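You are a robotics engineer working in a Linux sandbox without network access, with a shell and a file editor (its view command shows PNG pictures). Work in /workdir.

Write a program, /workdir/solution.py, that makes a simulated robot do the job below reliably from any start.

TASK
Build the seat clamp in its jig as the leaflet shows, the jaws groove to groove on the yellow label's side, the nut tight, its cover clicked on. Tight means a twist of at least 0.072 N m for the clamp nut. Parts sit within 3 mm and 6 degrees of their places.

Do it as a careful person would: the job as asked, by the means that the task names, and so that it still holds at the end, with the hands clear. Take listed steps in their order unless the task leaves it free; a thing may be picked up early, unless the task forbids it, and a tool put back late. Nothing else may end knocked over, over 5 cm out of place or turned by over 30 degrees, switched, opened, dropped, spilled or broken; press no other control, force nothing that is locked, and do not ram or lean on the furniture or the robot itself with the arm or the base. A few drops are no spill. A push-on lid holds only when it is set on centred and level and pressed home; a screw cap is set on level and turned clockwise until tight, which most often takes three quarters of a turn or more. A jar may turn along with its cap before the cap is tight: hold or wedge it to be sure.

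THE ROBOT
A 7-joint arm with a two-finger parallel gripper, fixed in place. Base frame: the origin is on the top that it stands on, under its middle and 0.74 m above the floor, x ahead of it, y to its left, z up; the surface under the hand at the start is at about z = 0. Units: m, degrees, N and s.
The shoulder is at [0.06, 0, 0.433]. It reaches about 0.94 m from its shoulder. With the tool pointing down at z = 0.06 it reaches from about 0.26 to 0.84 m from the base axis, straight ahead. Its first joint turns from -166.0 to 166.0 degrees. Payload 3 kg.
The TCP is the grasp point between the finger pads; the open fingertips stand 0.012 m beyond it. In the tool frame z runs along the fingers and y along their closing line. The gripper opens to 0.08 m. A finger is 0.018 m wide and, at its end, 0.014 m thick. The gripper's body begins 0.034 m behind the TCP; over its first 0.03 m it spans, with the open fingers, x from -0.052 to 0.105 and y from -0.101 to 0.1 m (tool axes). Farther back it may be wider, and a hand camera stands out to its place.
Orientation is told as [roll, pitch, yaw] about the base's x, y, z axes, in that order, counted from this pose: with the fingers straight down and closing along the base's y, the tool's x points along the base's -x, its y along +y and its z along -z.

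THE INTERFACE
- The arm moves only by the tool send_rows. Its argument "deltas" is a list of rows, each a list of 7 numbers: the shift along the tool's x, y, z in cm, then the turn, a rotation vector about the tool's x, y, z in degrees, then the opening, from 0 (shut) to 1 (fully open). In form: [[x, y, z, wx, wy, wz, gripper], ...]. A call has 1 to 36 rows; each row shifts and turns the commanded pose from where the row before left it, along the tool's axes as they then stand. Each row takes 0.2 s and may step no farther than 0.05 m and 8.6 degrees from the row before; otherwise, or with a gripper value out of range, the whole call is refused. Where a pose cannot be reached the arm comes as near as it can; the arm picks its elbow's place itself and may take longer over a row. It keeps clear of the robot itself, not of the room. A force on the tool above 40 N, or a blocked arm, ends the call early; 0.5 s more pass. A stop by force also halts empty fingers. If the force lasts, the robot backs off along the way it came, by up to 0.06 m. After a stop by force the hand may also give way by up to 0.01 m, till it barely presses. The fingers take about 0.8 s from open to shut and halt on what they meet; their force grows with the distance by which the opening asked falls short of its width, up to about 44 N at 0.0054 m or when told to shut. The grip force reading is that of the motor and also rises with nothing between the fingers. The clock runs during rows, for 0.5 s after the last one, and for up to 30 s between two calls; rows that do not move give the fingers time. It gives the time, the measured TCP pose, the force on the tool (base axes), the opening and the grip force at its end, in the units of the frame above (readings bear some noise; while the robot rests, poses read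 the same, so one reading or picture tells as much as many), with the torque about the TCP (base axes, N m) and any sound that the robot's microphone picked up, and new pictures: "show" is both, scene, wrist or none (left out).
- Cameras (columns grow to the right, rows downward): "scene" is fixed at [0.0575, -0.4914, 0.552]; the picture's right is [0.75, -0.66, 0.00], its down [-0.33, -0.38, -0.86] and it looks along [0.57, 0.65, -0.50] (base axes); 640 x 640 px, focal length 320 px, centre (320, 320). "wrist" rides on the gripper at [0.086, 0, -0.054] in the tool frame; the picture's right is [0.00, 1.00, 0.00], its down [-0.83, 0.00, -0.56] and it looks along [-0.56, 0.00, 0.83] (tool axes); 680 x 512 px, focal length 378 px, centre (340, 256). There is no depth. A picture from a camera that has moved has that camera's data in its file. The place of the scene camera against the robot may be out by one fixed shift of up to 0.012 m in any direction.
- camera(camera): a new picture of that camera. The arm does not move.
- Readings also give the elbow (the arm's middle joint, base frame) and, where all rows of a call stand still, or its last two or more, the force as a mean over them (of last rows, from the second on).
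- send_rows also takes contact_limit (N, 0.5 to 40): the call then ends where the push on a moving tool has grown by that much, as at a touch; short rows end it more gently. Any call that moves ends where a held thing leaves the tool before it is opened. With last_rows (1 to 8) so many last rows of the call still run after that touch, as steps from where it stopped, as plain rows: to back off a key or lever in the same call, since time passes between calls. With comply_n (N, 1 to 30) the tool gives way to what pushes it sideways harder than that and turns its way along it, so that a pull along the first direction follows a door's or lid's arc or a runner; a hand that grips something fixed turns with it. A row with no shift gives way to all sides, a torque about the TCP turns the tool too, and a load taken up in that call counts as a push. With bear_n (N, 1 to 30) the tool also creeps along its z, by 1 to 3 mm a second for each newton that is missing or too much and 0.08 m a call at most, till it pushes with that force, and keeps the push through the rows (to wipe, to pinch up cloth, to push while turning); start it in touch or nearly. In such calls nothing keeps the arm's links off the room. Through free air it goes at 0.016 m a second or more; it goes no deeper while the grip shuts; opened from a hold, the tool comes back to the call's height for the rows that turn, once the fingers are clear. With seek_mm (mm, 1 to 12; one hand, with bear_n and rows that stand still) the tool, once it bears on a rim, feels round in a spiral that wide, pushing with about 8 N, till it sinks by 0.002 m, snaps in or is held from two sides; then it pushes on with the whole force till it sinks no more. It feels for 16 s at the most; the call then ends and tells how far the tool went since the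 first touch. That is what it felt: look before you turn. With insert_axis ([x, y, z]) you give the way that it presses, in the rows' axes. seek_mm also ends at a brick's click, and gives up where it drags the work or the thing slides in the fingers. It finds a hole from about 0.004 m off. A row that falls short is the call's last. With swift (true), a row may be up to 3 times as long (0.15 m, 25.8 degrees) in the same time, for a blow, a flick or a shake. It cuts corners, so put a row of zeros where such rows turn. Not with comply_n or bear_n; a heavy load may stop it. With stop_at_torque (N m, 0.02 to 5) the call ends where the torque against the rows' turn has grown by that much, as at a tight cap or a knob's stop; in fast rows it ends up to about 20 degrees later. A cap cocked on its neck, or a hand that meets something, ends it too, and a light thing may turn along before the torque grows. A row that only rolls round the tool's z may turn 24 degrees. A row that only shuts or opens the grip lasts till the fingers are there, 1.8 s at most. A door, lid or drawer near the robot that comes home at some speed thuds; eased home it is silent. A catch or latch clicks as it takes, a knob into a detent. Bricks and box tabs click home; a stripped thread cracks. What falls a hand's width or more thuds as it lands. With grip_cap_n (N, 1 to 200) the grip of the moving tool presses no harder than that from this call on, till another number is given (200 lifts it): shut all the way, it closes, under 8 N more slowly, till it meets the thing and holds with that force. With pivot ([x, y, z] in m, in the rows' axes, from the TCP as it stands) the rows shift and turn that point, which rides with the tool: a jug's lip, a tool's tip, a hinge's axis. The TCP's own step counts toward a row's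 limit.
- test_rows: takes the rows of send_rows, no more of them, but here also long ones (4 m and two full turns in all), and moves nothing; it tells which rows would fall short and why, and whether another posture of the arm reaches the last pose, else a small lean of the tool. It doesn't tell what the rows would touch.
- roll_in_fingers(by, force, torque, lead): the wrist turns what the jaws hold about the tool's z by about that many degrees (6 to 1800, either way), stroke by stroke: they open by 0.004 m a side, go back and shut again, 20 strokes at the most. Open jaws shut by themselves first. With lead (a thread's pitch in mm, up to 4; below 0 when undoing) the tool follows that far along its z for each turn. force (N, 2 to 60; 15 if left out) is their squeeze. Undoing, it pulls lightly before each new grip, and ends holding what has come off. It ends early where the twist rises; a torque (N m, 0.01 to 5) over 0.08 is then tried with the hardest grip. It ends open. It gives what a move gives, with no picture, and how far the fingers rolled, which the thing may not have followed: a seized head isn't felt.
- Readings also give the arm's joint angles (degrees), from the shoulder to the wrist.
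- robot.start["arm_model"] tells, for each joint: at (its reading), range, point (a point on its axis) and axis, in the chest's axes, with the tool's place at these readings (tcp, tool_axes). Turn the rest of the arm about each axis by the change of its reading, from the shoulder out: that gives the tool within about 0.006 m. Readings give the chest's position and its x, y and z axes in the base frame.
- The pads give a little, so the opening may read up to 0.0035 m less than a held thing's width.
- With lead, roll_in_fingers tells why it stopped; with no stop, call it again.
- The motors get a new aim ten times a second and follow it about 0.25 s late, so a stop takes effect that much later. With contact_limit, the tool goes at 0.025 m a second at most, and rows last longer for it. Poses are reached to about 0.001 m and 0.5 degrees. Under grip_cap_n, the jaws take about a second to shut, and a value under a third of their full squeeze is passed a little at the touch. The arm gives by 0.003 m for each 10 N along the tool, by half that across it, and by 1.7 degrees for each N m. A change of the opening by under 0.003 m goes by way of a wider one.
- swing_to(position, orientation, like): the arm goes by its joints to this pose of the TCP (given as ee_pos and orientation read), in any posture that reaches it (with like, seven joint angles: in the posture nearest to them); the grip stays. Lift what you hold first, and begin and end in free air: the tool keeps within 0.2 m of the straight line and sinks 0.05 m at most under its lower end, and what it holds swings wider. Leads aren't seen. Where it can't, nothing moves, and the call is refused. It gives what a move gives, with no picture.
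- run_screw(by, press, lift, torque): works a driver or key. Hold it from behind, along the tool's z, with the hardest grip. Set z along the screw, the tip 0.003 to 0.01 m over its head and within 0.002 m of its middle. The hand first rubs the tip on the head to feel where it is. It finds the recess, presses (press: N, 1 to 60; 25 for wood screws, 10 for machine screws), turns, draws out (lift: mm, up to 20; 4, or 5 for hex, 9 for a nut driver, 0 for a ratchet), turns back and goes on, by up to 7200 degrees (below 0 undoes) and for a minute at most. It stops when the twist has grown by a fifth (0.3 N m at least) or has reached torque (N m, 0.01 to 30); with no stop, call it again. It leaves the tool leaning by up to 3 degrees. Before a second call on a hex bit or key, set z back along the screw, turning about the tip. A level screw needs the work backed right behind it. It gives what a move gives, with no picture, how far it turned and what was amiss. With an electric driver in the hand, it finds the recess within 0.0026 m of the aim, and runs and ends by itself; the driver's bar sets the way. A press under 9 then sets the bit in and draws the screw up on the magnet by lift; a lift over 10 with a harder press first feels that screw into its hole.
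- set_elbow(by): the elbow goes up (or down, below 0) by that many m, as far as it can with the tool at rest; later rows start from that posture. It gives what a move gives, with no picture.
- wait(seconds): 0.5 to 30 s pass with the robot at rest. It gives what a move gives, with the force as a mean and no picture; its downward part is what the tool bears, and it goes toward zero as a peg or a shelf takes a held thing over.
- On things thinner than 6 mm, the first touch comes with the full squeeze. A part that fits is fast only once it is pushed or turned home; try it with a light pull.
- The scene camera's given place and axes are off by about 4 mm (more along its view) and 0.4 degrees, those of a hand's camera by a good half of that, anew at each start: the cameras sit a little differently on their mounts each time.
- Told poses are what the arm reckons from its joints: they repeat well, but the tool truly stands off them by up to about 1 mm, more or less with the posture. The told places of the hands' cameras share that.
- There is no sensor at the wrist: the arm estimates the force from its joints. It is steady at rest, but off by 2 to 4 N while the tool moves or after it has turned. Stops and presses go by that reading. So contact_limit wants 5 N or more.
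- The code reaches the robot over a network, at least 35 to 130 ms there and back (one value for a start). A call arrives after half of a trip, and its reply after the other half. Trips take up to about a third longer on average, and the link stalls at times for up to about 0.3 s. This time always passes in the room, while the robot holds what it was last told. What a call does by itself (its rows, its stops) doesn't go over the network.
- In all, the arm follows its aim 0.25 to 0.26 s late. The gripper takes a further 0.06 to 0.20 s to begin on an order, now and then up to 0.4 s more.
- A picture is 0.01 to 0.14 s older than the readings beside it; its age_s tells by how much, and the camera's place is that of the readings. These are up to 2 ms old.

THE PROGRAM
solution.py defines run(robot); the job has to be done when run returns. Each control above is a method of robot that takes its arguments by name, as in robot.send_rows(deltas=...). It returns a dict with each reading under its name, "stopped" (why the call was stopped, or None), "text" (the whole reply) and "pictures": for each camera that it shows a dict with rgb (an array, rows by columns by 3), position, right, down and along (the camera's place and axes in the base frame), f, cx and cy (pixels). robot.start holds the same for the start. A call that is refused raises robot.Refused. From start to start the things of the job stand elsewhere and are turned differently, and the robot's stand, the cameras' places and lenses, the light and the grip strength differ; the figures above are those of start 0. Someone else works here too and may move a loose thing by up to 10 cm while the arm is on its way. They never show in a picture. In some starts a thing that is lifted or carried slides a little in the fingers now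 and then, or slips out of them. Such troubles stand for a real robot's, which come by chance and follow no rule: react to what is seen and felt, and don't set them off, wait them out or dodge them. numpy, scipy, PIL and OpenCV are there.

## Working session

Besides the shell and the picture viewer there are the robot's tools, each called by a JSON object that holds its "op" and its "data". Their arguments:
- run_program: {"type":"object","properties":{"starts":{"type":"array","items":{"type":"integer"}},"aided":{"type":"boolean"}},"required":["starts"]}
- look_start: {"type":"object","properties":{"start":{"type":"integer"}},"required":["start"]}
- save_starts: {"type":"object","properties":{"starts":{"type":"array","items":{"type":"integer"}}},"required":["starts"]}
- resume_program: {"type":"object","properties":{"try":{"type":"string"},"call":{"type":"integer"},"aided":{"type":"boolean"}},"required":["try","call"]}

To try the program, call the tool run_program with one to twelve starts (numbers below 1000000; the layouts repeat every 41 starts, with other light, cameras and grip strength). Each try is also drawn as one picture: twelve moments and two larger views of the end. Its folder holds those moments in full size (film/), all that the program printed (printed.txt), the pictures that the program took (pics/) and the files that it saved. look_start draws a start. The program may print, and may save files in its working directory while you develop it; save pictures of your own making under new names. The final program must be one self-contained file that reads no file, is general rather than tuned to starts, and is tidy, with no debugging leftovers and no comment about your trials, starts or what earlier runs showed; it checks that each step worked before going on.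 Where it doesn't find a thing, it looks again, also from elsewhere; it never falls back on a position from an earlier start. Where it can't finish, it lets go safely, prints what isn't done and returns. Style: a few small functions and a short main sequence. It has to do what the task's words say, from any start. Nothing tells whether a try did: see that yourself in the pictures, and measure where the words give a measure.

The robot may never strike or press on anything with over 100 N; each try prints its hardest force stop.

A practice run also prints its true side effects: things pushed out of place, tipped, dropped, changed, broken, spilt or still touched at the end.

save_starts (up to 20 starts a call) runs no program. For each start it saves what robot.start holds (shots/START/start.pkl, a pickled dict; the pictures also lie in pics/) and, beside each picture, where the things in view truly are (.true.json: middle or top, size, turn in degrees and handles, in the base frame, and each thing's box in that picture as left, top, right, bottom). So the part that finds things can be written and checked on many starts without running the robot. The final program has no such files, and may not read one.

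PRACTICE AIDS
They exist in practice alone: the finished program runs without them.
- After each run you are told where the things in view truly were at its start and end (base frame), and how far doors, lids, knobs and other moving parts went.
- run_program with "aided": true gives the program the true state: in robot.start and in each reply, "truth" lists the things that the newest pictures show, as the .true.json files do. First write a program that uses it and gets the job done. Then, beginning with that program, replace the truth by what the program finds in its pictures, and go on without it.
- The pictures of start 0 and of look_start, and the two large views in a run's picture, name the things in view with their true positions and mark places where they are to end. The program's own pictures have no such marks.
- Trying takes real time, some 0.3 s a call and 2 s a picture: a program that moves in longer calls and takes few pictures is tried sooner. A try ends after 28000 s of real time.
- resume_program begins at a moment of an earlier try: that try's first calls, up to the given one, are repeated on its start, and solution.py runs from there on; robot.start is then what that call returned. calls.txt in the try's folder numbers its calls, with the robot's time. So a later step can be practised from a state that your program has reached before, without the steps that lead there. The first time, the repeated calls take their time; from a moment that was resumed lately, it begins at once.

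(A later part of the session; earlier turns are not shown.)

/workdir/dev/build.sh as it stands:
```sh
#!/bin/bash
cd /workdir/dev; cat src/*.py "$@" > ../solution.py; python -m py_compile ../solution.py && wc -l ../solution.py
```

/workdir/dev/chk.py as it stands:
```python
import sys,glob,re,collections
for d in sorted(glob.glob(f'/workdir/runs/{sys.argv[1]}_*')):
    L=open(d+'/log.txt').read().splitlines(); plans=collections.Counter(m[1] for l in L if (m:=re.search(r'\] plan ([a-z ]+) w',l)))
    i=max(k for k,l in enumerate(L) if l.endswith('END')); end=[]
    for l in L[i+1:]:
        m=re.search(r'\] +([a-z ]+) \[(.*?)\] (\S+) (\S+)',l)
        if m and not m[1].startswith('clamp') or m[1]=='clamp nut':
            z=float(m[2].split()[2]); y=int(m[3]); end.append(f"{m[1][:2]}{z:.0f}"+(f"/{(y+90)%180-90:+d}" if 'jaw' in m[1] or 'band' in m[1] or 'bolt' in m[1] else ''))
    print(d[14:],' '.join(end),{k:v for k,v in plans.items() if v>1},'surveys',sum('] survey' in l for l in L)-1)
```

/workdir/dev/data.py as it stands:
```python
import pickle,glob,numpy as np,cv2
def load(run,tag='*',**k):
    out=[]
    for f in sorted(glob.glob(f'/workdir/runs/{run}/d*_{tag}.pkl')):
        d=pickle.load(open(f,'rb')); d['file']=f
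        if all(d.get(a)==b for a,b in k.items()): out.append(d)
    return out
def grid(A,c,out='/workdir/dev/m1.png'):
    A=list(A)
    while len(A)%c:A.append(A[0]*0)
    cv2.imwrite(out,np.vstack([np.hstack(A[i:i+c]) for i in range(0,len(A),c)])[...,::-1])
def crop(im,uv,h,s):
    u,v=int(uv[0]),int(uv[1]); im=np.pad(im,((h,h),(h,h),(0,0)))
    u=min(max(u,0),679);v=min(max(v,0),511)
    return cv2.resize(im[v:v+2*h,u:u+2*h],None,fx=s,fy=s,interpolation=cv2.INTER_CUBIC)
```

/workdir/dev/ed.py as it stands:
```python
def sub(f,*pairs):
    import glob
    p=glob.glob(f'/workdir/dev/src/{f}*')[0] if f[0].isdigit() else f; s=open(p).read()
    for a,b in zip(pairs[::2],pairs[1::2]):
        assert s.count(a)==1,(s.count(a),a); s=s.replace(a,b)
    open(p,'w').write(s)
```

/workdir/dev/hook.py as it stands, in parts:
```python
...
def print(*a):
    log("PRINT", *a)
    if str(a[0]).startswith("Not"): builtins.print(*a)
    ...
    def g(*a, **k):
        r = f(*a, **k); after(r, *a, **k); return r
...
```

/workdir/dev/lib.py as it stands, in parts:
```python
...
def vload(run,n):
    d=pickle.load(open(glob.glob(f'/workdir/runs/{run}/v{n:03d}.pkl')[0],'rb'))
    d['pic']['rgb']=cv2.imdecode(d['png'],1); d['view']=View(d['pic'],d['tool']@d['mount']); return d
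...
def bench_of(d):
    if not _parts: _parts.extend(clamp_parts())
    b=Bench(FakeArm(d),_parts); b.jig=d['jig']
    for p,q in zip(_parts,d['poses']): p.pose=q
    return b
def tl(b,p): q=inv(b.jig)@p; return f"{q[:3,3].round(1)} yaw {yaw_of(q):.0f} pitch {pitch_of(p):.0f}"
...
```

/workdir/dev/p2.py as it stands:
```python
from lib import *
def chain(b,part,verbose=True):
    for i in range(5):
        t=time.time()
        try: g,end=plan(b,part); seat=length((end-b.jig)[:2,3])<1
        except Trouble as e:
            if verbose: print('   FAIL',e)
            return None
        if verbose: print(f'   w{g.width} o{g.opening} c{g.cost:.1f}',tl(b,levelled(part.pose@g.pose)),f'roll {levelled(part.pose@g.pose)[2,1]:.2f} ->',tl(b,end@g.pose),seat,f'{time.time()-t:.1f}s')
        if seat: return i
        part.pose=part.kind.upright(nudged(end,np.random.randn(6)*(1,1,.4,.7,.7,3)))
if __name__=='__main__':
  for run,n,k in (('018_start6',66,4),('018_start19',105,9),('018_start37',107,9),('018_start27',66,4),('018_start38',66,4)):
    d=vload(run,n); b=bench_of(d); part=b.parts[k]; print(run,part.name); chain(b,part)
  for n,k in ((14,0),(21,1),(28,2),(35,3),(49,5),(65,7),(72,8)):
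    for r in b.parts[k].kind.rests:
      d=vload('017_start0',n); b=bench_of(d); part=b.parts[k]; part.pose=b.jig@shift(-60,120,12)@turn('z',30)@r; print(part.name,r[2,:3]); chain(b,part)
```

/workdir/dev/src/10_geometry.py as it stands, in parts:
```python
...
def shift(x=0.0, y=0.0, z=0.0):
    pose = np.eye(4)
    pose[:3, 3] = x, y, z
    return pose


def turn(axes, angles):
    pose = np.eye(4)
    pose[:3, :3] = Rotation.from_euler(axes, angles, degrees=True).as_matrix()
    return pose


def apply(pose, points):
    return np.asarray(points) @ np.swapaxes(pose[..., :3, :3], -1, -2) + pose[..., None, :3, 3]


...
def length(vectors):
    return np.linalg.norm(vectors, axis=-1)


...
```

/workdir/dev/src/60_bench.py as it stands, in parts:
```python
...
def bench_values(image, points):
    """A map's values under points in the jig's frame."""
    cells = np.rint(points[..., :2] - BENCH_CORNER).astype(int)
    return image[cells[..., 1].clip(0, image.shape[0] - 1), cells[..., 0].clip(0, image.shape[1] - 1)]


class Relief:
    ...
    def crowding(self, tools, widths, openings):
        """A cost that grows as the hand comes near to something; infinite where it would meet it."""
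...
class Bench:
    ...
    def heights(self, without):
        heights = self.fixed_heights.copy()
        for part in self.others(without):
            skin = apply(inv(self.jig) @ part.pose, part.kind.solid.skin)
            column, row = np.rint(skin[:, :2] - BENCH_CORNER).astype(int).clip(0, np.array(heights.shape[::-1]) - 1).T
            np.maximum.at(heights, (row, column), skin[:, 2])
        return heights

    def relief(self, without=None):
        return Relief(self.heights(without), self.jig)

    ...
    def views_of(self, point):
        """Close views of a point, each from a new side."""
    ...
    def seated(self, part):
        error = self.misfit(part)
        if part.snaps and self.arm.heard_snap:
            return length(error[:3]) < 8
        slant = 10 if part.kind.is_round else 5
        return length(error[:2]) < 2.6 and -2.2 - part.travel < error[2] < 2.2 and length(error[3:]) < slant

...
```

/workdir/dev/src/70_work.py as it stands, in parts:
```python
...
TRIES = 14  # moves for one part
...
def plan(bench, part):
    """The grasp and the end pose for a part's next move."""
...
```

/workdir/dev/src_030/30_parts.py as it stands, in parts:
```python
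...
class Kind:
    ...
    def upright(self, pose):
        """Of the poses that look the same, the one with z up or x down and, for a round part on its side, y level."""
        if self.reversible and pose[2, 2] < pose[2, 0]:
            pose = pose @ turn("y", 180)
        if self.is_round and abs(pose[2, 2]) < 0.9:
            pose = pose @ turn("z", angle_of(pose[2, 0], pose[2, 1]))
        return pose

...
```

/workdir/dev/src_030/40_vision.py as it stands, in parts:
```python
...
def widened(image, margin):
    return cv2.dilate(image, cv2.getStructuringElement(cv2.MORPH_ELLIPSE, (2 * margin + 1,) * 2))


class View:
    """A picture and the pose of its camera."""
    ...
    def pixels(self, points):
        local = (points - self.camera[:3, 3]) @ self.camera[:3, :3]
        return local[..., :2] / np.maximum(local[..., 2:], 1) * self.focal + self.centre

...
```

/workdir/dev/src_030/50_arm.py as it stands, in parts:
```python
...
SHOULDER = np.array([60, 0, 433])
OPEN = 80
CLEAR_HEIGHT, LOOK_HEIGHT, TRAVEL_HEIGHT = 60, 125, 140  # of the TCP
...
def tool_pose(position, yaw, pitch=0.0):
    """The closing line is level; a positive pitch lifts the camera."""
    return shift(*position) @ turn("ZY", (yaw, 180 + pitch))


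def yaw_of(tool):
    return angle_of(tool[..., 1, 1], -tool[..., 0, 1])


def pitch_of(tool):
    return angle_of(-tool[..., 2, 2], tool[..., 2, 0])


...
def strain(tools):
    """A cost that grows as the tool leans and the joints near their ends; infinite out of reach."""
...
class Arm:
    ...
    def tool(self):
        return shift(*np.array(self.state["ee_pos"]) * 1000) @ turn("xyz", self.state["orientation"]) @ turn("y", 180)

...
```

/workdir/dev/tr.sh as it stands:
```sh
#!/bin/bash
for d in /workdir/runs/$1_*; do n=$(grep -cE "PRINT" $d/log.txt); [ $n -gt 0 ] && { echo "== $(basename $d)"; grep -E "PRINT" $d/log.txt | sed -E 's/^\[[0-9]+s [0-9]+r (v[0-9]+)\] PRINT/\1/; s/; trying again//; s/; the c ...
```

```bash
cd /workdir/dev; grep -E "cover|band" ../runs/033_start211/log.txt | cut -c1-200 | head -16; echo; grep -E "band" ../runs/033_start207/log.txt | cut -c1-200
```

```text
[52s 72r v12] accept band [0.61, 0.32, 0.27, 0.2] [-109.2 -105.7   24.1] misfit [ -37.3 -106.9   -4.2  112. ] ERR [-0.3  0.7 -0.4] tilt 85/84 tyaw 90
[67s 97r v14] accept cover [0.61, 0.61, 0.58, 0.58] [  56.8 -145.8    6.6] misfit [ -90.1  -75.9 -163.     0. ] ERR [ 0.3  0.4 -0.7] tilt 180/180 tyaw -44
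[275s 339r v44] accept band [0.7, 0.66] [-110.  -106.2   23.9] misfit [ -37.5 -107.    -3.9  112.2] ERR [-1.1  0.3 -0.5] tilt 85/84 tyaw 90
[275s 341r v44] plan band w 26.7 41.7 cost 0.4 [-117.9 -135.    21.1] yaw -105 pitch 19 -> [-120.  -186.6   18. ] yaw 90 pitch 0
[314s 382r v47] accept band [0.73, 0.69] [-122.6 -216.9   11.1] misfit [-50.3   2.6  89.6  -2.4] ERR [ 0.   0.2 -0.2] tilt 90/90 tyaw 87
[314s 384r v47] plan band w 54.4 69.4 cost 1.4 [-115.3 -201.    17.2] yaw -171 pitch -30 -> [-65.  -96.1  30.6] yaw -90 pitch 60
[353s 424r v50] accept band [0.67, 0.65] [-51.2 -89.2  23. ] misfit [-38.4   3.8   3.5  89.8] ERR [ 0.4 -0.2 -0. ] tilt 5/5 tyaw 90
[353s 425r v50] plan band w 22.0 37.0 cost 0.0 [-71.  -89.3  37.7] yaw 180 pitch -5 -> [ 0.  21.  94.7] yaw 90 pitch 0
[392s 473r v55] accept band [0.49, 0.45] [-0.5 -0.4 61. ] misfit [-0.4  0.5 -0.2  0.5] ERR [ 0.1 -0.3 -0.2] tilt 0/0 tyaw -0
[825s 1274r v95] accept cover [0.61, 0.3] [  56.9 -145.9    6.8] misfit [ -89.9  -29.8 -176.1    0. ] ERR [ 0.4  0.2 -0.5] tilt 179/180 tyaw -44
[825s 1283r v95] plan cover w 23.4 29.4 cost 1.8 [  51.7 -147.    16.5] yaw 11 pitch -29 -> [-65.  -99.5  29.2] yaw -90 pitch 60
[873s 1320r v98] accept cover [0.56, 0.43] [-66.  -90.6  23.7] misfit [-73.  -89.9  -0.3   0. ] ERR [-0.1 -0.4 -0.6] tilt 90/90 tyaw 180
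[873s 1327r v98] plan cover w 23.4 38.4 cost 1.0 [-66.  -86.   33.7] yaw -90 pitch -25 -> [-10.    0.  101.3] yaw -180 pitch 65
[904s 1361r v101] PRINT cover: it sits too badly in the fingers; trying again
[931s 1388r v103] reject cover [0.12, 0.1]
[931s 1392r v103] accept cover [0.58, 0.57, 0.52, 0.52] [ -20.6 -209.3    6.6] misfit [-90.1   0.    0.   -0. ] ERR [-0.  -0.3 -0.7] tilt 0/0 tyaw -35

[45s 60r v11] accept band [0.58, 0.54, 0.53, 0.25] [ 25.5 190.5  23.2] misfit [ -38.2    3.5   -4.5 -104.8] ERR [-0.3  1.5  0.6] tilt 5/5 tyaw -105
[293s 387r v45] accept band [0.6, 0.56] [ 25.1 190.5  23.3] misfit [ -38.1    3.3   -4.7 -104.8] ERR [-0.7  1.5  0.7] tilt 5/5 tyaw -105
[293s 388r v45] plan band w 54.4 69.4 cost 1.0 [ 40.1 186.3  30.6] yaw 75 pitch -5 -> [-64.7 -90.1  30.1] yaw -180 pitch -5
[327s 422r v48] accept band [0.66, 0.63] [ -65.8 -105.3   23.3] misfit [-38.1   5.5   0.2  -0.2] ERR [-1.6  0.5  0.9] tilt 6/6 tyaw 0
[327s 424r v48] plan band w 22.0 37.0 cost 0.0 [-65.7 -85.4  38.3] yaw 90 pitch -1 -> [ 0.  21.3 94.7] yaw 90 pitch 5
[365s 477r v53] accept band [0.49, 0.46] [ 0.1 -0.1 66.4] misfit [5.  0.1 4.4 1.9] ERR [-0.9  0.8  0.5] tilt 4/5 tyaw 2
[365s 479r v53] plan band w 22.0 37.0 cost 0.0 [ 0.4 20.9 79.5] yaw 92 pitch -0 -> [ 0.  21.  94.7] yaw 90 pitch 0
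[402s 535r v58] accept band [0.48, 0.45] [-0.8 -0.6 61.4] misfit [-0.   0.2 -0.1  0.6] ERR [-0.8  1.1  0.5] tilt 0/0 tyaw 1
[940s 1494r v113]     post band [-0.1 15.6 60.9] 1 0
```

```bash
cd /workdir/dev; cat > e3.py <<'E'
from ed import sub
sub('60','''    def seated(self, part):
''','''    def seated(self, part, slant=6.0):
''','''        slant = 10 if part.kind.is_round else 5
''','''        slant = 10 if part.kind.is_round else slant
''')
sub('70','''    for _ in range(TRIES):
        try:''','''    for slant in np.linspace(3.8, 5.8, TRIES):
        try:''','''            if bench.seated(part):
''','''            if bench.seated(part, slant):
''')
E
python e3.py; ./build.sh hook.py
```

```text
1330 ../solution.py
```

{"op": "run_program", "data": {"starts": [299,301,304,305,306,308,309,311], "aided": true}}

```text
start 299: the program ran to its end; ended at 869 s after 466 calls; force stops 0; side effects: none; picture: runs/034_start299/film.png
truly, at the start (base frame, m): square bolt middle [0.265, 0.65, 0.049], turned -90.0 degrees; washer middle [0.095, 0.62, 0.025], turned -90.0 degrees; black jaw middle [0.093, 0.69, 0.028], turned -90.0 degrees; silver jaw middle [0.173, 0.69, 0.028], turned 90.0 degrees; post band middle [0.092, 0.752, 0.024], turned -126.0 degrees; silver jaw middle [0.173, 0.31, 0.028], turned -90.0 degrees; black jaw middle [0.093, 0.31, 0.028], turned 90.0 degrees; washer middle [0.095, 0.38, 0.025], turned -90.0 degrees; clamp nut middle [0.175, 0.38, 0.028], turned -90.0 degrees; nut cover middle [0.079, 0.58, 0.019], turned 2.0 degrees; clamp leaflet middle [0.487, 0.53, 0.133], turned -89.0 degrees; clamp jig middle [0.175, 0.5, 0.033], turned -90.0 degrees; clamp work board middle [0.205, 0.5, 0.015], turned -90.0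 degrees
truly, at the end (base frame, m): silver jaw middle [0.163, 0.5, 0.047], turned 90.0 degrees; post band middle [0.181, 0.501, 0.061], turned -89.0 degrees; black jaw middle [0.163, 0.5, 0.083], turned 89.0 degrees; nut cover middle [0.165, 0.5, 0.097], turned -91.0 degrees; clamp jig middle [0.175, 0.5, 0.033], turned -90.0 degrees; clamp work board middle [0.205, 0.5, 0.015], turned -90.0 degrees; clamp leaflet middle [0.487, 0.53, 0.133], turned -89.0 degrees

start 301: the program ran to its end; ended at 783 s after 416 calls; force stops 0; side effects: none; picture: runs/034_start301/film.png
truly, at the start (base frame, m): square bolt middle [0.682, 0.237, 0.049], turned -135.0 degrees; washer middle [0.541, 0.336, 0.025], turned -135.0 degrees; black jaw middle [0.589, 0.387, 0.028], turned -135.0 degrees; silver jaw middle [0.646, 0.33, 0.028], turned 45.0 degrees; post band middle [0.488, 0.311, 0.024], turned -27.0 degrees; silver jaw middle [0.377, 0.061, 0.028], turned -135.0 degrees; black jaw middle [0.32, 0.118, 0.028], turned 45.0 degrees; washer middle [0.371, 0.166, 0.025], turned -135.0 degrees; clamp nut middle [0.428, 0.11, 0.028], turned -135.0 degrees; nut cover middle [0.71, 0.174, 0.019], turned 91.0 degrees; clamp jig middle [0.513, 0.194, 0.033], turned -135.0 degrees; clamp work board middle [0.534, 0.173, 0.015], turned -135.0 degrees
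truly, at the end (base frame, m): black jaw middle [0.504, 0.203, 0.04], turned -135.0 degrees; silver jaw middle [0.505, 0.203, 0.047], turned 47.0 degrees; post band middle [0.517, 0.19, 0.061], turned -133.0 degrees; silver jaw middle [0.504, 0.202, 0.075], turned -134.0 degrees; black jaw middle [0.504, 0.202, 0.083], turned 45.0 degrees; nut cover middle [0.506, 0.201, 0.097], turned 105.0 degrees; clamp jig middle [0.513, 0.194, 0.033], turned -135.0 degrees; clamp work board middle [0.534, 0.173, 0.015], turned -135.0 degrees; clamp leaflet middle [0.73, -0.02, 0.133], turned -134.0 degrees

start 304: the program ran to its end; ended at 789 s after 412 calls; force stops 0; side effects: none; picture: runs/034_start304/film.png
truly, at the start (base frame, m): square bolt middle [0.718, 0.272, 0.049], turned -135.0 degrees; washer middle [0.576, 0.371, 0.025], turned -135.0 degrees; black jaw middle [0.624, 0.422, 0.028], turned -135.0 degrees; silver jaw middle [0.681, 0.365, 0.028], turned 45.0 degrees; post band middle [0.737, 0.195, 0.024], turned 78.0 degrees; silver jaw middle [0.412, 0.097, 0.028], turned -135.0 degrees; black jaw middle [0.356, 0.153, 0.028], turned 45.0 degrees; washer middle [0.407, 0.201, 0.025], turned -135.0 degrees; clamp nut middle [0.463, 0.145, 0.028], turned -135.0 degrees; nut cover middle [0.574, 0.096, 0.019], turned 170.0 degrees; clamp leaflet middle [0.779, 0.026, 0.133], turned -134.0 degrees; clamp jig middle [0.548, 0.23, 0.033], turned -135.0 degrees; clamp work board middle [0.569, 0.208, 0.015], turned -135.0 degrees
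truly, at the end (base frame, m): black jaw middle [0.54, 0.238, 0.04], turned -135.0 degrees; silver jaw middle [0.539, 0.238, 0.047], turned 46.0 degrees; post band middle [0.553, 0.226, 0.061], turned -133.0 degrees; silver jaw middle [0.539, 0.238, 0.075], turned -134.0 degrees; black jaw middle [0.54, 0.238, 0.083], turned 45.0 degrees; nut cover middle [0.541, 0.237, 0.097], turned -173.0 degrees; clamp jig middle [0.548, 0.23, 0.033], turned -135.0 degrees; clamp work board middle [0.569, 0.208, 0.015], turned -135.0 degrees; clamp leaflet middle [0.779, 0.026, 0.133], turned -134.0 degrees

start 305: the program ran to its end; ended at 827 s after 436 calls; force stops 0; side effects: none; picture: runs/034_start305/film.png
truly, at the start (base frame, m): square bolt middle [0.682, 0.237, 0.049], turned -135.0 degrees; washer middle [0.541, 0.336, 0.025], turned -135.0 degrees; black jaw middle [0.589, 0.387, 0.028], turned -135.0 degrees; silver jaw middle [0.646, 0.33, 0.028], turned 45.0 degrees; post band middle [0.53, -0.015, 0.024], turned -21.0 degrees; silver jaw middle [0.377, 0.061, 0.028], turned -135.0 degrees; black jaw middle [0.32, 0.118, 0.028], turned 45.0 degrees; washer middle [0.371, 0.166, 0.025], turned -135.0 degrees; clamp nut middle [0.428, 0.11, 0.028], turned -135.0 degrees; nut cover middle [0.405, -0.057, 0.019], turned -136.0 degrees
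truly, at the end (base frame, m): post band middle [0.516, 0.19, 0.061], turned -134.0 degrees; black jaw middle [0.504, 0.203, 0.083], turned 44.0 degrees; nut cover middle [0.505, 0.201, 0.097], turned -124.0 degrees; clamp jig middle [0.513, 0.194, 0.033], turned -135.0 degrees; clamp work board middle [0.534, 0.173, 0.015], turned -135.0 degrees; clamp leaflet middle [0.745, 0.01, 0.133], turned -136.0 degrees

start 306: the program ran to its end; ended at 901 s after 463 calls; force stops 0; side effects: none; picture: runs/034_start306/film.png
truly, at the start (base frame, m): square bolt middle [0.718, 0.201, 0.049], turned -135.0 degrees; washer middle [0.576, 0.3, 0.025], turned -135.0 degrees; black jaw middle [0.624, 0.351, 0.028], turned -135.0 degrees; silver jaw middle [0.681, 0.295, 0.028], turned 45.0 degrees; post band middle [0.565, 0.046, 0.024], turned -41.0 degrees; silver jaw middle [0.412, 0.026, 0.028], turned -135.0 degrees; black jaw middle [0.356, 0.083, 0.028], turned 45.0 degrees; washer middle [0.407, 0.131, 0.025], turned -135.0 degrees; clamp nut middle [0.463, 0.074, 0.028], turned -135.0 degrees; nut cover middle [0.266, -0.015, 0.007], turned 72.0 degrees; clamp jig middle [0.548, 0.159, 0.033], turned -135.0 degrees; clamp work board middle [0.569, 0.138, 0.015], turned -135.0 degrees
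truly, at the end (base frame, m): silver jaw middle [0.54, 0.168, 0.047], turned 41.0 degrees; post band middle [0.552, 0.154, 0.061], turned -137.0 degrees; silver jaw middle [0.54, 0.167, 0.075], turned -138.0 degrees; black jaw middle [0.54, 0.167, 0.083], turned 43.0 degrees; nut cover middle [0.218, 0.012, 0.007], turned 72.0 degrees; clamp jig middle [0.548, 0.159, 0.033], turned -135.0 degrees; clamp work board middle [0.569, 0.138, 0.015], turned -135.0 degrees
Not done: cover (the cover is nowhere in sight)

start 308: the program ran to its end; ended at 769 s after 420 calls; force stops 0; side effects: none; picture: runs/034_start308/film.png
truly, at the start (base frame, m): square bolt middle [0.6, -0.265, 0.049], turned -180.0 degrees; washer middle [0.57, -0.095, 0.025], turned 180.0 degrees; black jaw middle [0.64, -0.093, 0.028], turned -180.0 degrees; silver jaw middle [0.64, -0.173, 0.028], turned 0.0 degrees; post band middle [0.374, -0.011, 0.012], turned -107.0 degrees; silver jaw middle [0.26, -0.173, 0.028], turned 180.0 degrees; black jaw middle [0.26, -0.093, 0.028], turned 0.0 degrees; washer middle [0.33, -0.095, 0.025], turned 180.0 degrees; clamp nut middle [0.33, -0.175, 0.028], turned 180.0 degrees; nut cover middle [0.549, -0.158, 0.019], turned 161.0 degrees; clamp leaflet middle [0.393, -0.483, 0.133], turned -179.0 degrees; clamp jig middle [0.45, -0.175, 0.033], turned 180.0 degrees; clamp work board middle [0.45, -0.205, 0.015], turned 180.0 degrees
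truly, at the end (base frame, m): silver jaw middle [0.45, -0.163, 0.047], turned -3.0 degrees; post band middle [0.451, -0.181, 0.061], turned -179.0 degrees; black jaw middle [0.45, -0.163, 0.083], turned 0.0 degrees; nut cover middle [0.45, -0.165, 0.097], turned -88.0 degrees; clamp jig middle [0.45, -0.175, 0.033], turned 180.0 degrees; clamp work board middle [0.45, -0.205, 0.015], turned 180.0 degrees; clamp leaflet middle [0.393, -0.483, 0.133], turned -179.0 degrees

start 309: the program ran to its end; ended at 761 s after 416 calls; force stops 0; side effects: none; picture: runs/034_start309/film.png
truly, at the start (base frame, m): square bolt middle [0.647, 0.343, 0.049], turned -135.0 degrees; washer middle [0.506, 0.442, 0.025], turned -135.0 degrees; black jaw middle [0.554, 0.493, 0.028], turned -135.0 degrees; silver jaw middle [0.61, 0.436, 0.028], turned 45.0 degrees; post band middle [0.583, 0.172, 0.024], turned 50.0 degrees; silver jaw middle [0.342, 0.168, 0.028], turned -135.0 degrees; black jaw middle [0.285, 0.224, 0.028], turned 45.0 degrees; washer middle [0.336, 0.272, 0.025], turned -135.0 degrees; clamp nut middle [0.392, 0.216, 0.028], turned -135.0 degrees; nut cover middle [0.561, 0.134, 0.019], turned 98.0 degrees; clamp leaflet middle [0.72, 0.104, 0.133], turned -136.0 degrees; clamp jig middle [0.477, 0.3, 0.033], turned -135.0 degrees; clamp work board middle [0.499, 0.279, 0.015], turned -135.0 degrees
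truly, at the end (base frame, m): silver jaw middle [0.469, 0.309, 0.047], turned 42.0 degrees; post band middle [0.482, 0.296, 0.061], turned -134.0 degrees; black jaw middle [0.469, 0.309, 0.083], turned 44.0 degrees; nut cover middle [0.47, 0.308, 0.097], turned 136.0 degrees; clamp jig middle [0.477, 0.3, 0.033], turned -135.0 degrees; clamp work board middle [0.499, 0.279, 0.015], turned -135.0 degrees; clamp leaflet middle [0.72, 0.104, 0.133], turned -136.0 degrees

start 311: the program ran to its end; ended at 833 s after 446 calls; force stops 0; side effects: none; picture: runs/034_start311/film.png
truly, at the start (base frame, m): square bolt middle [0.753, 0.237, 0.049], turned -135.0 degrees; black jaw middle [0.66, 0.387, 0.028], turned -135.0 degrees; silver jaw middle [0.716, 0.33, 0.028], turned 45.0 degrees; post band middle [0.713, 0.185, 0.024], turned -128.0 degrees; silver jaw middle [0.448, 0.061, 0.028], turned -135.0 degrees; black jaw middle [0.391, 0.118, 0.028], turned 45.0 degrees; washer middle [0.442, 0.166, 0.025], turned -135.0 degrees; clamp nut middle [0.499, 0.109, 0.028], turned -135.0 degrees; nut cover middle [0.808, 0.231, 0.019], turned -17.0 degrees; clamp leaflet middle [0.772, -0.041, 0.133], turned -135.0 degrees; clamp jig middle [0.583, 0.194, 0.033], turned -135.0 degrees; clamp work board middle [0.605, 0.173, 0.015], turned -135.0 degrees
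truly, at the end (base frame, m): silver jaw middle [0.575, 0.203, 0.047], turned 43.0 degrees; post band middle [0.588, 0.191, 0.061], turned -134.0 degrees; silver jaw middle [0.575, 0.203, 0.075], turned -135.0 degrees; black jaw middle [0.575, 0.203, 0.083], turned 45.0 degrees; nut cover middle [0.576, 0.202, 0.097], turned -14.0 degrees; clamp jig middle [0.583, 0.194, 0.033], turned -135.0 degrees; clamp work board middle [0.605, 0.173, 0.015], turned -135.0 degrees; clamp leaflet middle [0.772, -0.041, 0.133], turned -135.0 degrees
```

```bash
cd /workdir/dev; ./tr.sh 034 | cut -c1-240; python chk.py 034; awk '/plan cover/{f=1} f' ../runs/034_start306/log.txt | cut -c1-220 | head -50; grep -E "cal|accept cover" ../runs/034_start306/log.txt | cut -c1-200
```

```text
== 034_start299
  1 v65 upper washer: stopped in row 9: the held thing left the tool
== 034_start306
  1 v85 cover: it has moved
  1 v105 Not done: cover (the cover is nowhere in sight)
034_start299 sq60/-2 wa34 bl40/+0 si46/+0 po60/+1 si74/-1 bl82/-1 wa86 cl92 nu96 {'upper washer': 2} surveys 1
034_start301 sq61/-1 wa35 bl40/+0 si47/+2 po61/+2 si75/+1 bl83/+0 wa87 cl92 nu97 {} surveys 0
034_start304 sq61/-2 wa35 bl40/+0 si47/+1 po61/+2 si75/+1 bl83/+0 wa87 cl92 nu97 {} surveys 0
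034_start305 sq61/-2 bl40/-3 si47/+1 po61/+1 si75/-1 bl83/-1 wa87 nu97 {'band': 2} surveys 0
034_start306 sq61/-4 bl40/-2 si47/-4 po61/-2 si75/-3 bl83/-2 nu7 {} surveys 4
034_start308 sq61/-3 bl40/-4 si47/-3 po61/+1 si75/+1 bl83/+0 wa87 nu97 {} surveys 0
034_start309 sq61/-2 wa35 bl40/-2 si47/-3 po61/+1 si75/-1 bl83/-1 wa87 nu97 {} surveys 0
034_start311 sq61/-4 bl40/-4 si47/-2 po61/+0 si75/+0 bl83/-1 wa87 cl92 nu97 {'lower silver jaw': 2} surveys 0
[764s 1299r v84] plan cover w 23.4 38.4 cost 1.9 [313.9 -62.   15.7] yaw -27 pitch -24 -> [-65.  -98.9  33.6] yaw -90 pitch 65
[782s 1309r v85] PRINT cover: it has moved; trying again
[792s 1319r v85] swing (0.0,) [ 22.  22.  -3. 135.   2.  24.  -1.] 0.6
[802s 1329r v87] reject cover [0.03, 0.01]
[802s 1335r v87] reject cover [0.03, 0.02, 0.01, 0.01]
[817s 1351r v89] reject cover [0.04, 0.0]
[817s 1356r v89] reject cover [0.13, 0.09, 0.04, 0.03]
[829s 1368r v91] reject cover [0.03, 0.0]
[829s 1371r v91] reject cover [0.13, 0.13, 0.13, 0.11]
[848s 1390r v94] survey 3
[867s 1409r v98] survey 4
[881s 1427r v101] survey 3
[900s 1447r v105] survey 4
[900s 1447r v105] reject cover [0.13, 0.13, 0.13, 0.11]
[900s 1447r v105] PRINT Not done: cover (the cover is nowhere in sight)
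[901s 1449r v105] END
[901s 1449r v105]     square bolt [ 0.1  0.4 61.1] -4 0
[901s 1449r v105]     black jaw [-0.6 -1.7 40.1] -2 0
[901s 1449r v105]     silver jaw [-0.6 -1.7 47.1] 176 180
[901s 1449r v105]     post band [ 0.8 16.7 61.1] -2 0
[901s 1449r v105]     silver jaw [ 0.1 -1.  75.1] -3 0
[901s 1449r v105]     black jaw [ 0.1 -1.  83.1] 178 180
[901s 1449r v105]     nut cover [ 337.5 -118.6    7. ] -153 180
[901s 1449r v105]     clamp jig [ 0.1 10.3 33.1] 0 0
[901s 1449r v105]     clamp work board [ 0.  40.  15.1] 0 0
[26s 34r v6] cal [ 86.9  -0.9 -57.2] [540.7 166.3  -0.1] -135.1
[63s 115r v13] accept cover [0.67, 0.66, 0.62, 0.61] [322.8 -66.    6.6] misfit [ -90.1   94.  -153.4   -0. ] ERR [ 0.2 -0.6 -0.4] tilt 180/180 tyaw -153
[764s 1289r v84] accept cover [0.68, 0.42] [322.7 -66.3   6.7] misfit [ -90.   -85.1 -157.8   -0. ] ERR [ 0.1 -0.8 -0.3] tilt 179/180 tyaw -153
```

```bash
cd /workdir/dev; cat > l2.py <<'E'
from lib import *
ims=[cv2.resize(vload(sys.argv[1],int(n))['view'].rgb,None,fx=.5,fy=.5,interpolation=cv2.INTER_AREA) for n in sys.argv[2:]]
grid(ims,3)
E
python l2.py 034_start306 85 86 88 92 93 94 96 97 98
```

```text
(no output)
```

View /workdir/dev/m1.png

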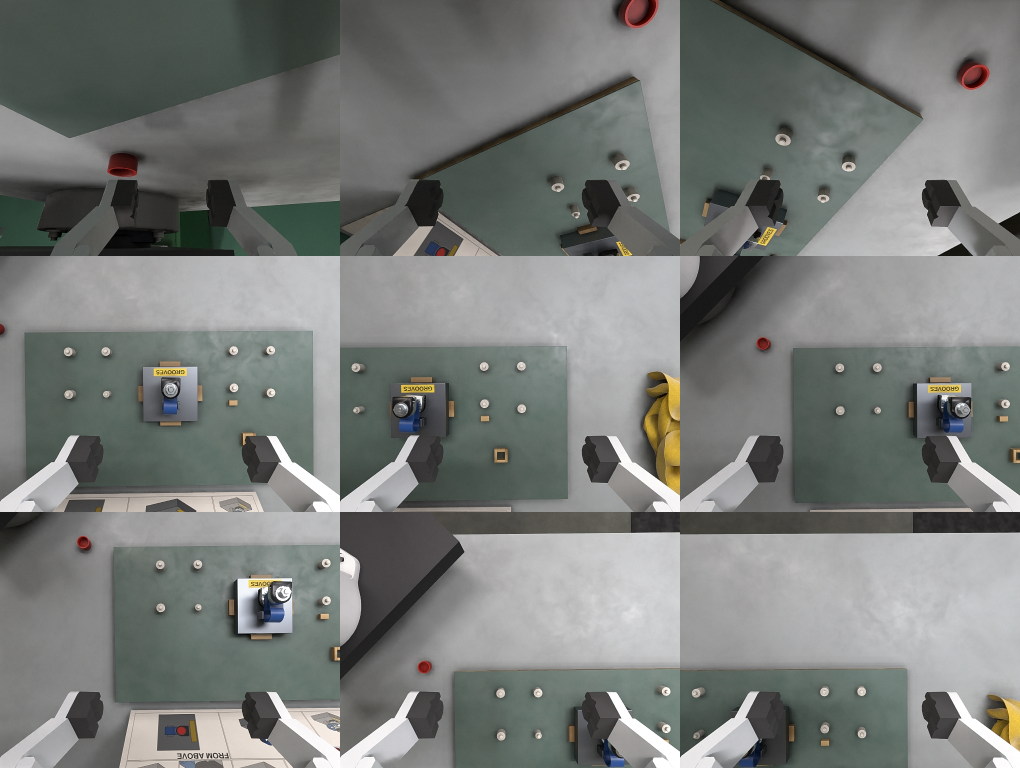

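```bash
cd /workdir/dev; cat p4.py | head -30; cat fk.py | head -50; cat > p5.py <<'E'
from lib import *
d=vload('034_start306',105); b=bench_of(d); part=b.parts[9]
point=np.array([218,12,0.]); above=(218,12,LOOK_HEIGHT)
ways = np.array(list(product(range(0, 360, 30), (0, 50, -40), (0, 60, -60))))
tools = np.array([tool_pose(above, yaw_of(b.jig) + yaw) @ shift(x, y) for yaw, x, y in ways])
s=strain(tools); c=b.relief().crowding(tools, OPEN, OPEN); print(np.isfinite(s).sum(),np.isfinite(c).sum(),np.isfinite(s+c).sum())
for x in (180,200,218,240,260):
  for flip in (0,180):
    part.pose=shift(x,12,6.7)@turn('x',flip); part.failed_grips=[]
    try: g,e=plan(b,part); t=part.pose@g.pose; print(x,flip,t[:3,3],yaw_of(t).round(),pitch_of(t).round(),'->',tl(b,e@g.pose))
    except Trouble as t: print(x,flip,t)
for z in (15,60,125,180,250):
  print(z,[(p,min([r for r in range(100,400,5) if np.isfinite(strain(np.array([tool_pose((r,0,z),0,p)])))[0]],default=0)) for p in (-40,-30,-20,-10,0,10,20,30,40)])
E
OMP_NUM_THREADS=1 python p5.py
```

```text
from p2 import *
np.random.seed(int(sys.argv[1]))
F={}
for run,n,k in finds(sys.argv[2]): F[k]=F.get(k) if k in F and F[k][1]>13 else (run,n)
for k in (0,1,2,3,4,5,6,7,8,9):
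    res=[]
    for i in range(10):
        d=vload(*F[k]); b=bench_of(d); part=b.parts[k]; H=b.heights(part)
        while 1:
            ri=np.random.randint(len(part.kind.rests)); r=part.kind.rests[ri]
            p=shift(*np.random.randn(2)*(70,45))@turn('z',np.random.rand()*360)@r; g=bench_values(H,apply(p,part.kind.solid.skin))
            if np.ptp(g)<0.5 and g.max()<35: break
        part.pose=part.kind.upright(b.jig@shift(z=g.max())@p); c=chain(b,part,False)
        res.append(c if c is not None else (ri,p[:2,3].round().tolist()))
    print(NAMES[k],res,flush=True)
from lib import *
def fk(M,q):
    P=np.eye(4); pts=[]
    for a,p,ax,qi in zip(M['at'],M['point'],M['axis'],q):
        p=np.array(p)*1000+(0,0,433); pts.append(apply(P,p)[0]); R=np.eye(4); R[:3,:3]=Rotation.from_rotvec(np.array(ax)*(qi-a),degrees=True).as_matrix()
        P=P@shift(*p)@R@shift(*-p)
    return np.array(pts+[apply(P,np.array(M['tcp'])*1000+(0,0,433))[0]])
if __name__=='__main__':
    M=pickle.load(open('/workdir/shots/23/start.pkl','rb'))['arm_model']; jig=vload('027_start23',30)['jig']
    for q in ([-26.8, 19.9, 59.9, 131.0, 12.0, 45.5, 68.1],[-45.1, 47.6, 81.0, 130.6, -41.4, 52.1, 108.1],[-30.3, 49.5, 130.3, 164.7, -41.3, 59.9, 32.6]):
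        print(apply(inv(jig),fk(M,q))[[0,3,4,6,7]].round().tolist())
0 108 0
180 0 [187.78  12.    14.48] -0.0 45.0 -> [ -3.9   6.7 104.5] yaw 120 pitch 45
180 180 [184.95  12.    14.65] 0.0 45.0 -> [ -20.  -204.9   14.5] yaw -90 pitch 45
200 0 [205.46   8.85  15.71] -30.0 35.0 -> [ -3.2   5.5 105.7] yaw 120 pitch 35
200 180 [201.81  12.    13.46] -180.0 -15.0 -> [-65.  -88.2  25.4] yaw -90 pitch -15
218 0 [221.26  10.12  17.04] 150.0 -20.0 -> [  1.9  -3.3 107. ] yaw 120 pitch -20
218 180 [219.22  12.    13.59] -180.0 -10.0 -> [-65.  -88.8  25.5] yaw -90 pitch -10
240 0 [241.57  11.09  13.46] -30.0 15.0 -> [  0.    1.8 103.5] yaw 90 pitch 15
240 180 [241.57  12.91  13.46] 30.0 15.0 -> [ -20.9 -198.4   13.4] yaw 120 pitch 15
260 0 [261.57  12.91  13.46] 30.0 15.0 -> [  0.    1.8 103.5] yaw 90 pitch 15
260 180 [261.57  12.91  13.46] 30.0 15.0 -> [ -20.9 -198.4   13.4] yaw 120 pitch 15
15 [(-40, 0), (-30, 0), (-20, 0), (-10, 0), (0, 305), (10, 215), (20, 140), (30, 100), (40, 100)]
60 [(-40, 0), (-30, 0), (-20, 0), (-10, 380), (0, 275), (10, 250), (20, 215), (30, 175), (40, 130)]
125 [(-40, 0), (-30, 0), (-20, 0), (-10, 350), (0, 330), (10, 300), (20, 260), (30, 220), (40, 180)]
180 [(-40, 0), (-30, 0), (-20, 0), (-10, 380), (0, 350), (10, 315), (20, 275), (30, 240), (40, 200)]
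250 [(-40, 0), (-30, 0), (-20, 0), (-10, 390), (0, 355), (10, 315), (20, 275), (30, 235), (40, 200)]
```

```bash
cd /workdir/dev; cat > e3.py <<'E'
from ed import sub
sub('60','''        ways = np.array(list(product(range(0, 360, 30), (0, 50, -40), (0, 60, -60))))
        tools = np.array([tool_pose(above, yaw_of(self.jig) + yaw) @ shift(x, y) for yaw, x, y in ways])
        costs = strain(tools) + self.relief().crowding(tools, OPEN, OPEN) + length(ways[:, 1:]) / 25
''','''        ways = np.array(list(product(range(0, 360, 30), (0, 25, 45), (0, 50, -40), (0, 60, -60))))
        tools = np.array([tool_pose(above, yaw_of(self.jig) + yaw, pitch) @ shift(x, y) for yaw, pitch, x, y in ways])
        costs = strain(tools) + self.relief().crowding(tools, OPEN, OPEN) + ways[:, 1] / 7 + length(ways[:, 2:]) / 25
''')
E
python e3.py; cat p2.py; cat > p5.py <<'E'
from p2 import *
class A(FakeArm):
    def grip(s,o): pass
    def travel(s,t): s.aim=s.tool=t
    def look(s): return View(d['pic'],s.tool@s.mount)
d=vload('034_start306',105); b=bench_of(d); b.arm=A(d)
for x,y in ((165,0),(180,0),(200,0),(218,12),(240,0),(260,0),(280,0),(170,150),(100,250),(0,260),(0,-200),(800,0),(850,0),(880,0),(910,0)):
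    vs=list(islice(b.views_of(np.array([x,y,6.])),4))
    print(x,y,[(v.pixels(np.array([x,y,6.])).round().astype(int).tolist(),int(length(v.camera[:3,3]-(x,y,6)))) for v in vs])
E
OMP_NUM_THREADS=1 python p5.py
```

```text
from lib import *
def chain(b,part,verbose=True):
    for i in range(5):
        t=time.time()
        try: g,end=plan(b,part); seat=length((end-b.jig)[:2,3])<1
        except Trouble as e:
            if verbose: print('   FAIL',e)
            return None
        if verbose: print(f'   w{g.width} o{g.opening} c{g.cost:.1f}',tl(b,levelled(part.pose@g.pose)),f'roll {levelled(part.pose@g.pose)[2,1]:.2f} ->',tl(b,end@g.pose),seat,f'{time.time()-t:.1f}s')
        if seat: return i
        part.pose=part.kind.upright(nudged(end,np.random.randn(6)*(1,1,.4,.7,.7,3)))
if __name__=='__main__':
  for run,n,k in (('018_start6',66,4),('018_start19',105,9),('018_start37',107,9),('018_start27',66,4),('018_start38',66,4)):
    d=vload(run,n); b=bench_of(d); part=b.parts[k]; print(run,part.name); chain(b,part)
  for n,k in ((14,0),(21,1),(28,2),(35,3),(49,5),(65,7),(72,8)):
    for r in b.parts[k].kind.rests:
      d=vload('017_start0',n); b=bench_of(d); part=b.parts[k]; part.pose=b.jig@shift(-60,120,12)@turn('z',30)@r; print(part.name,r[2,:3]); chain(b,part)
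165 0 [([343, 365], 221), ([224, 313], 201), ([449, 365], 230), ([462, 313], 202)]
180 0 [([343, 365], 221), ([236, 365], 229), ([462, 313], 202), ([224, 313], 201)]
200 0 [([343, 231], 191), ([462, 231], 200), ([437, 417], 269), ([462, 313], 202)]
218 12 [([343, 231], 191), ([224, 231], 200), ([343, 417], 262), ([449, 365], 230)]
240 0 [([343, 231], 191), ([449, 292], 223), ([237, 292], 222), ([224, 231], 200)]
260 0 [([211, 123], 191), ([475, 122], 192), ([445, 279], 231), ([445, 279], 231)]
280 0 [([460, 202], 205), ([475, 122], 192), ([211, 123], 191), ([226, 202], 205)]
170 150 [([343, 292], 214), ([224, 231], 200), ([462, 231], 200), ([449, 292], 223)]
100 250 [([343, 123], 182), ([460, 202], 205), ([343, 123], 182), ([226, 202], 205)]
0 260 [([343, 202], 196), ([343, 202], 196), ([343, 202], 196), ([343, 202], 196)]
0 -200 [([460, 202], 205), ([475, 122], 192), ([211, 123], 191), ([211, 123], 191)]
800 0 [([445, 279], 231)]
850 0 []
880 0 []
910 0 []
```

```bash
cd /workdir/dev; for f in $(grep -l "has moved" ../runs/0[23]*/log.txt); do p=$(grep -m1 "has moved" $f | sed -E 's/.*PRINT ([a-z ]+):.*/\1/'); echo $(basename $(dirname $f)) $p $(grep -E "accept $p|has moved" $f | grep -B1 -A1 -m1 "has moved" | grep accept | sed -E 's/.*\] (\[[^]]*\]) misfit.*tilt/\1/'); done; cat > p6.py <<'E'
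from p2 import *
import json
class A(FakeArm):
    def grip(s,o): pass
    def travel(s,t): s.aim=s.tool=t
    def look(s): return View(d['pic'],s.tool@s.mount)
d=vload('034_start306',105); b=bench_of(d); b.arm=A(d); np.random.seed(int(sys.argv[1]))
tot=0
for s in range(int(sys.argv[1])%2,41,2):
    T={}
    for f in glob.glob(f'/workdir/shots/{s}/pics/*.true.json'):
        tj=json.load(open(f)); tj=tj if isinstance(tj,list) else tj.get('things',tj)
        T.update({t['name']:t for t in tj})
    if not {'square bolt','post band','nut cover'}<=set(T): print(s,'missing'); continue
    P=lambda n: shift(*np.array(T[n]['centre'])*1000)@turn('z',T[n]['yaw'])
    b.jig=P('square bolt')@shift(150,-100,-49); b.__dict__.pop('fixed_heights',None)
    for k,name in ((4,'post band'),(9,'nut cover')):
        part=b.parts[k]; tilt=T[name].get('tilt',0)
        for rep in range(int(sys.argv[2])):
            for i,p in enumerate(b.parts): p.pose=b.jig@p.seat if i<k else (None if p.peg is None else b.jig@p.peg)
            H=b.heights(part); rest=part.kind.rests[0 if tilt<45 or (k==4 and tilt>135) else 1 if tilt<135 else 2]
            for _ in range(300):
                a=np.random.rand()*6.3; c=np.array(T[name]['centre'][:2])*1000+np.random.uniform(40,100)*np.array([np.cos(a),np.sin(a)])
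                pose=shift(*c)@turn('z',T[name]['yaw'])@rest; g=bench_values(widened(H,4),apply(inv(b.jig)@pose,part.kind.solid.skin))
                if np.ptp(g)<0.5 and g.max()<15: break
            part.pose=p0=part.kind.upright(shift(z=g.max())@pose); m=part.middle
            nv=len(list(islice(b.views_of(m),2))); c=chain(b,part,False); tot+=1
            if nv<2 or c is None: print(s,name,tilt,'views',nv,'chain',c,apply(inv(b.jig),m)[0].round(),'r',length(m[:2]-SHOULDER[:2]).round(),flush=True)
print('of',tot)
E
(OMP_NUM_THREADS=1 timeout 560 python p6.py 0 4 > o1.txt 2>&1 &  OMP_NUM_THREADS=1 timeout 560 python p6.py 1 4 2>&1; wait; cat o1.txt)
```

```text
022_start4 band [126.6 110.7 22.9] 5/5 tyaw -171 [75.1 94.8 22.9] 5/5 tyaw 172
026_start13 band [ 0.2 79.7 26.8] 5/170 tyaw 150 [ 0.7 77.3 29.5] 4/170 tyaw 150
029_start15 lower black jaw [ 18.9 -39.3 56.4] 91/125 tyaw -173 [-61.7 -16.8 26.9] 124/125 tyaw -173
029_start23 nut [34.2 3.1 38.1] 0/0 tyaw -21 [34.1 3.1 38. ] 1/0 tyaw -21
030_start31 cover [ -14.7 -196.8 6.8] 1/0 tyaw 140 [ 27.8 -224.7 6.6] 0/0 tyaw 152
033_start205 band [ 25.4 116.3 22.9] 5/5 tyaw 2 [-18.3 116.7 23.3] 5/5 tyaw 43
033_start207 cover [117.3 116.1 19.2] 1/0 tyaw 174 [162.6 141.6 19. ] 0/0 tyaw 164
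033_start209 cover [ 285.1 -135.3 6.7] 1/0 tyaw 175 [ 253.3 -215.1 6.6] 0/0 tyaw -179
033_start212 cover [ -39.5 -151.6 6.7] 0/0 tyaw -136 [-119.8 -208.2 7. ] 0/0 tyaw -129
034_start306 cover [322.7 -66.3 6.7] 179/180 tyaw -153
29 post band 5 views 2 chain None [-353.  -37.   12.] r 861.0
28 post band 5 views 2 chain None [-324.   99.   12.] r 860.0
38 post band 26 views 0 chain None [-366.   75.   12.] r 923.0
40 missing
of 160
```

```bash
cd /workdir/dev; ./build.sh hook.py; awk 'length>120' src/*.py
```

```text
1330 ../solution.py
```

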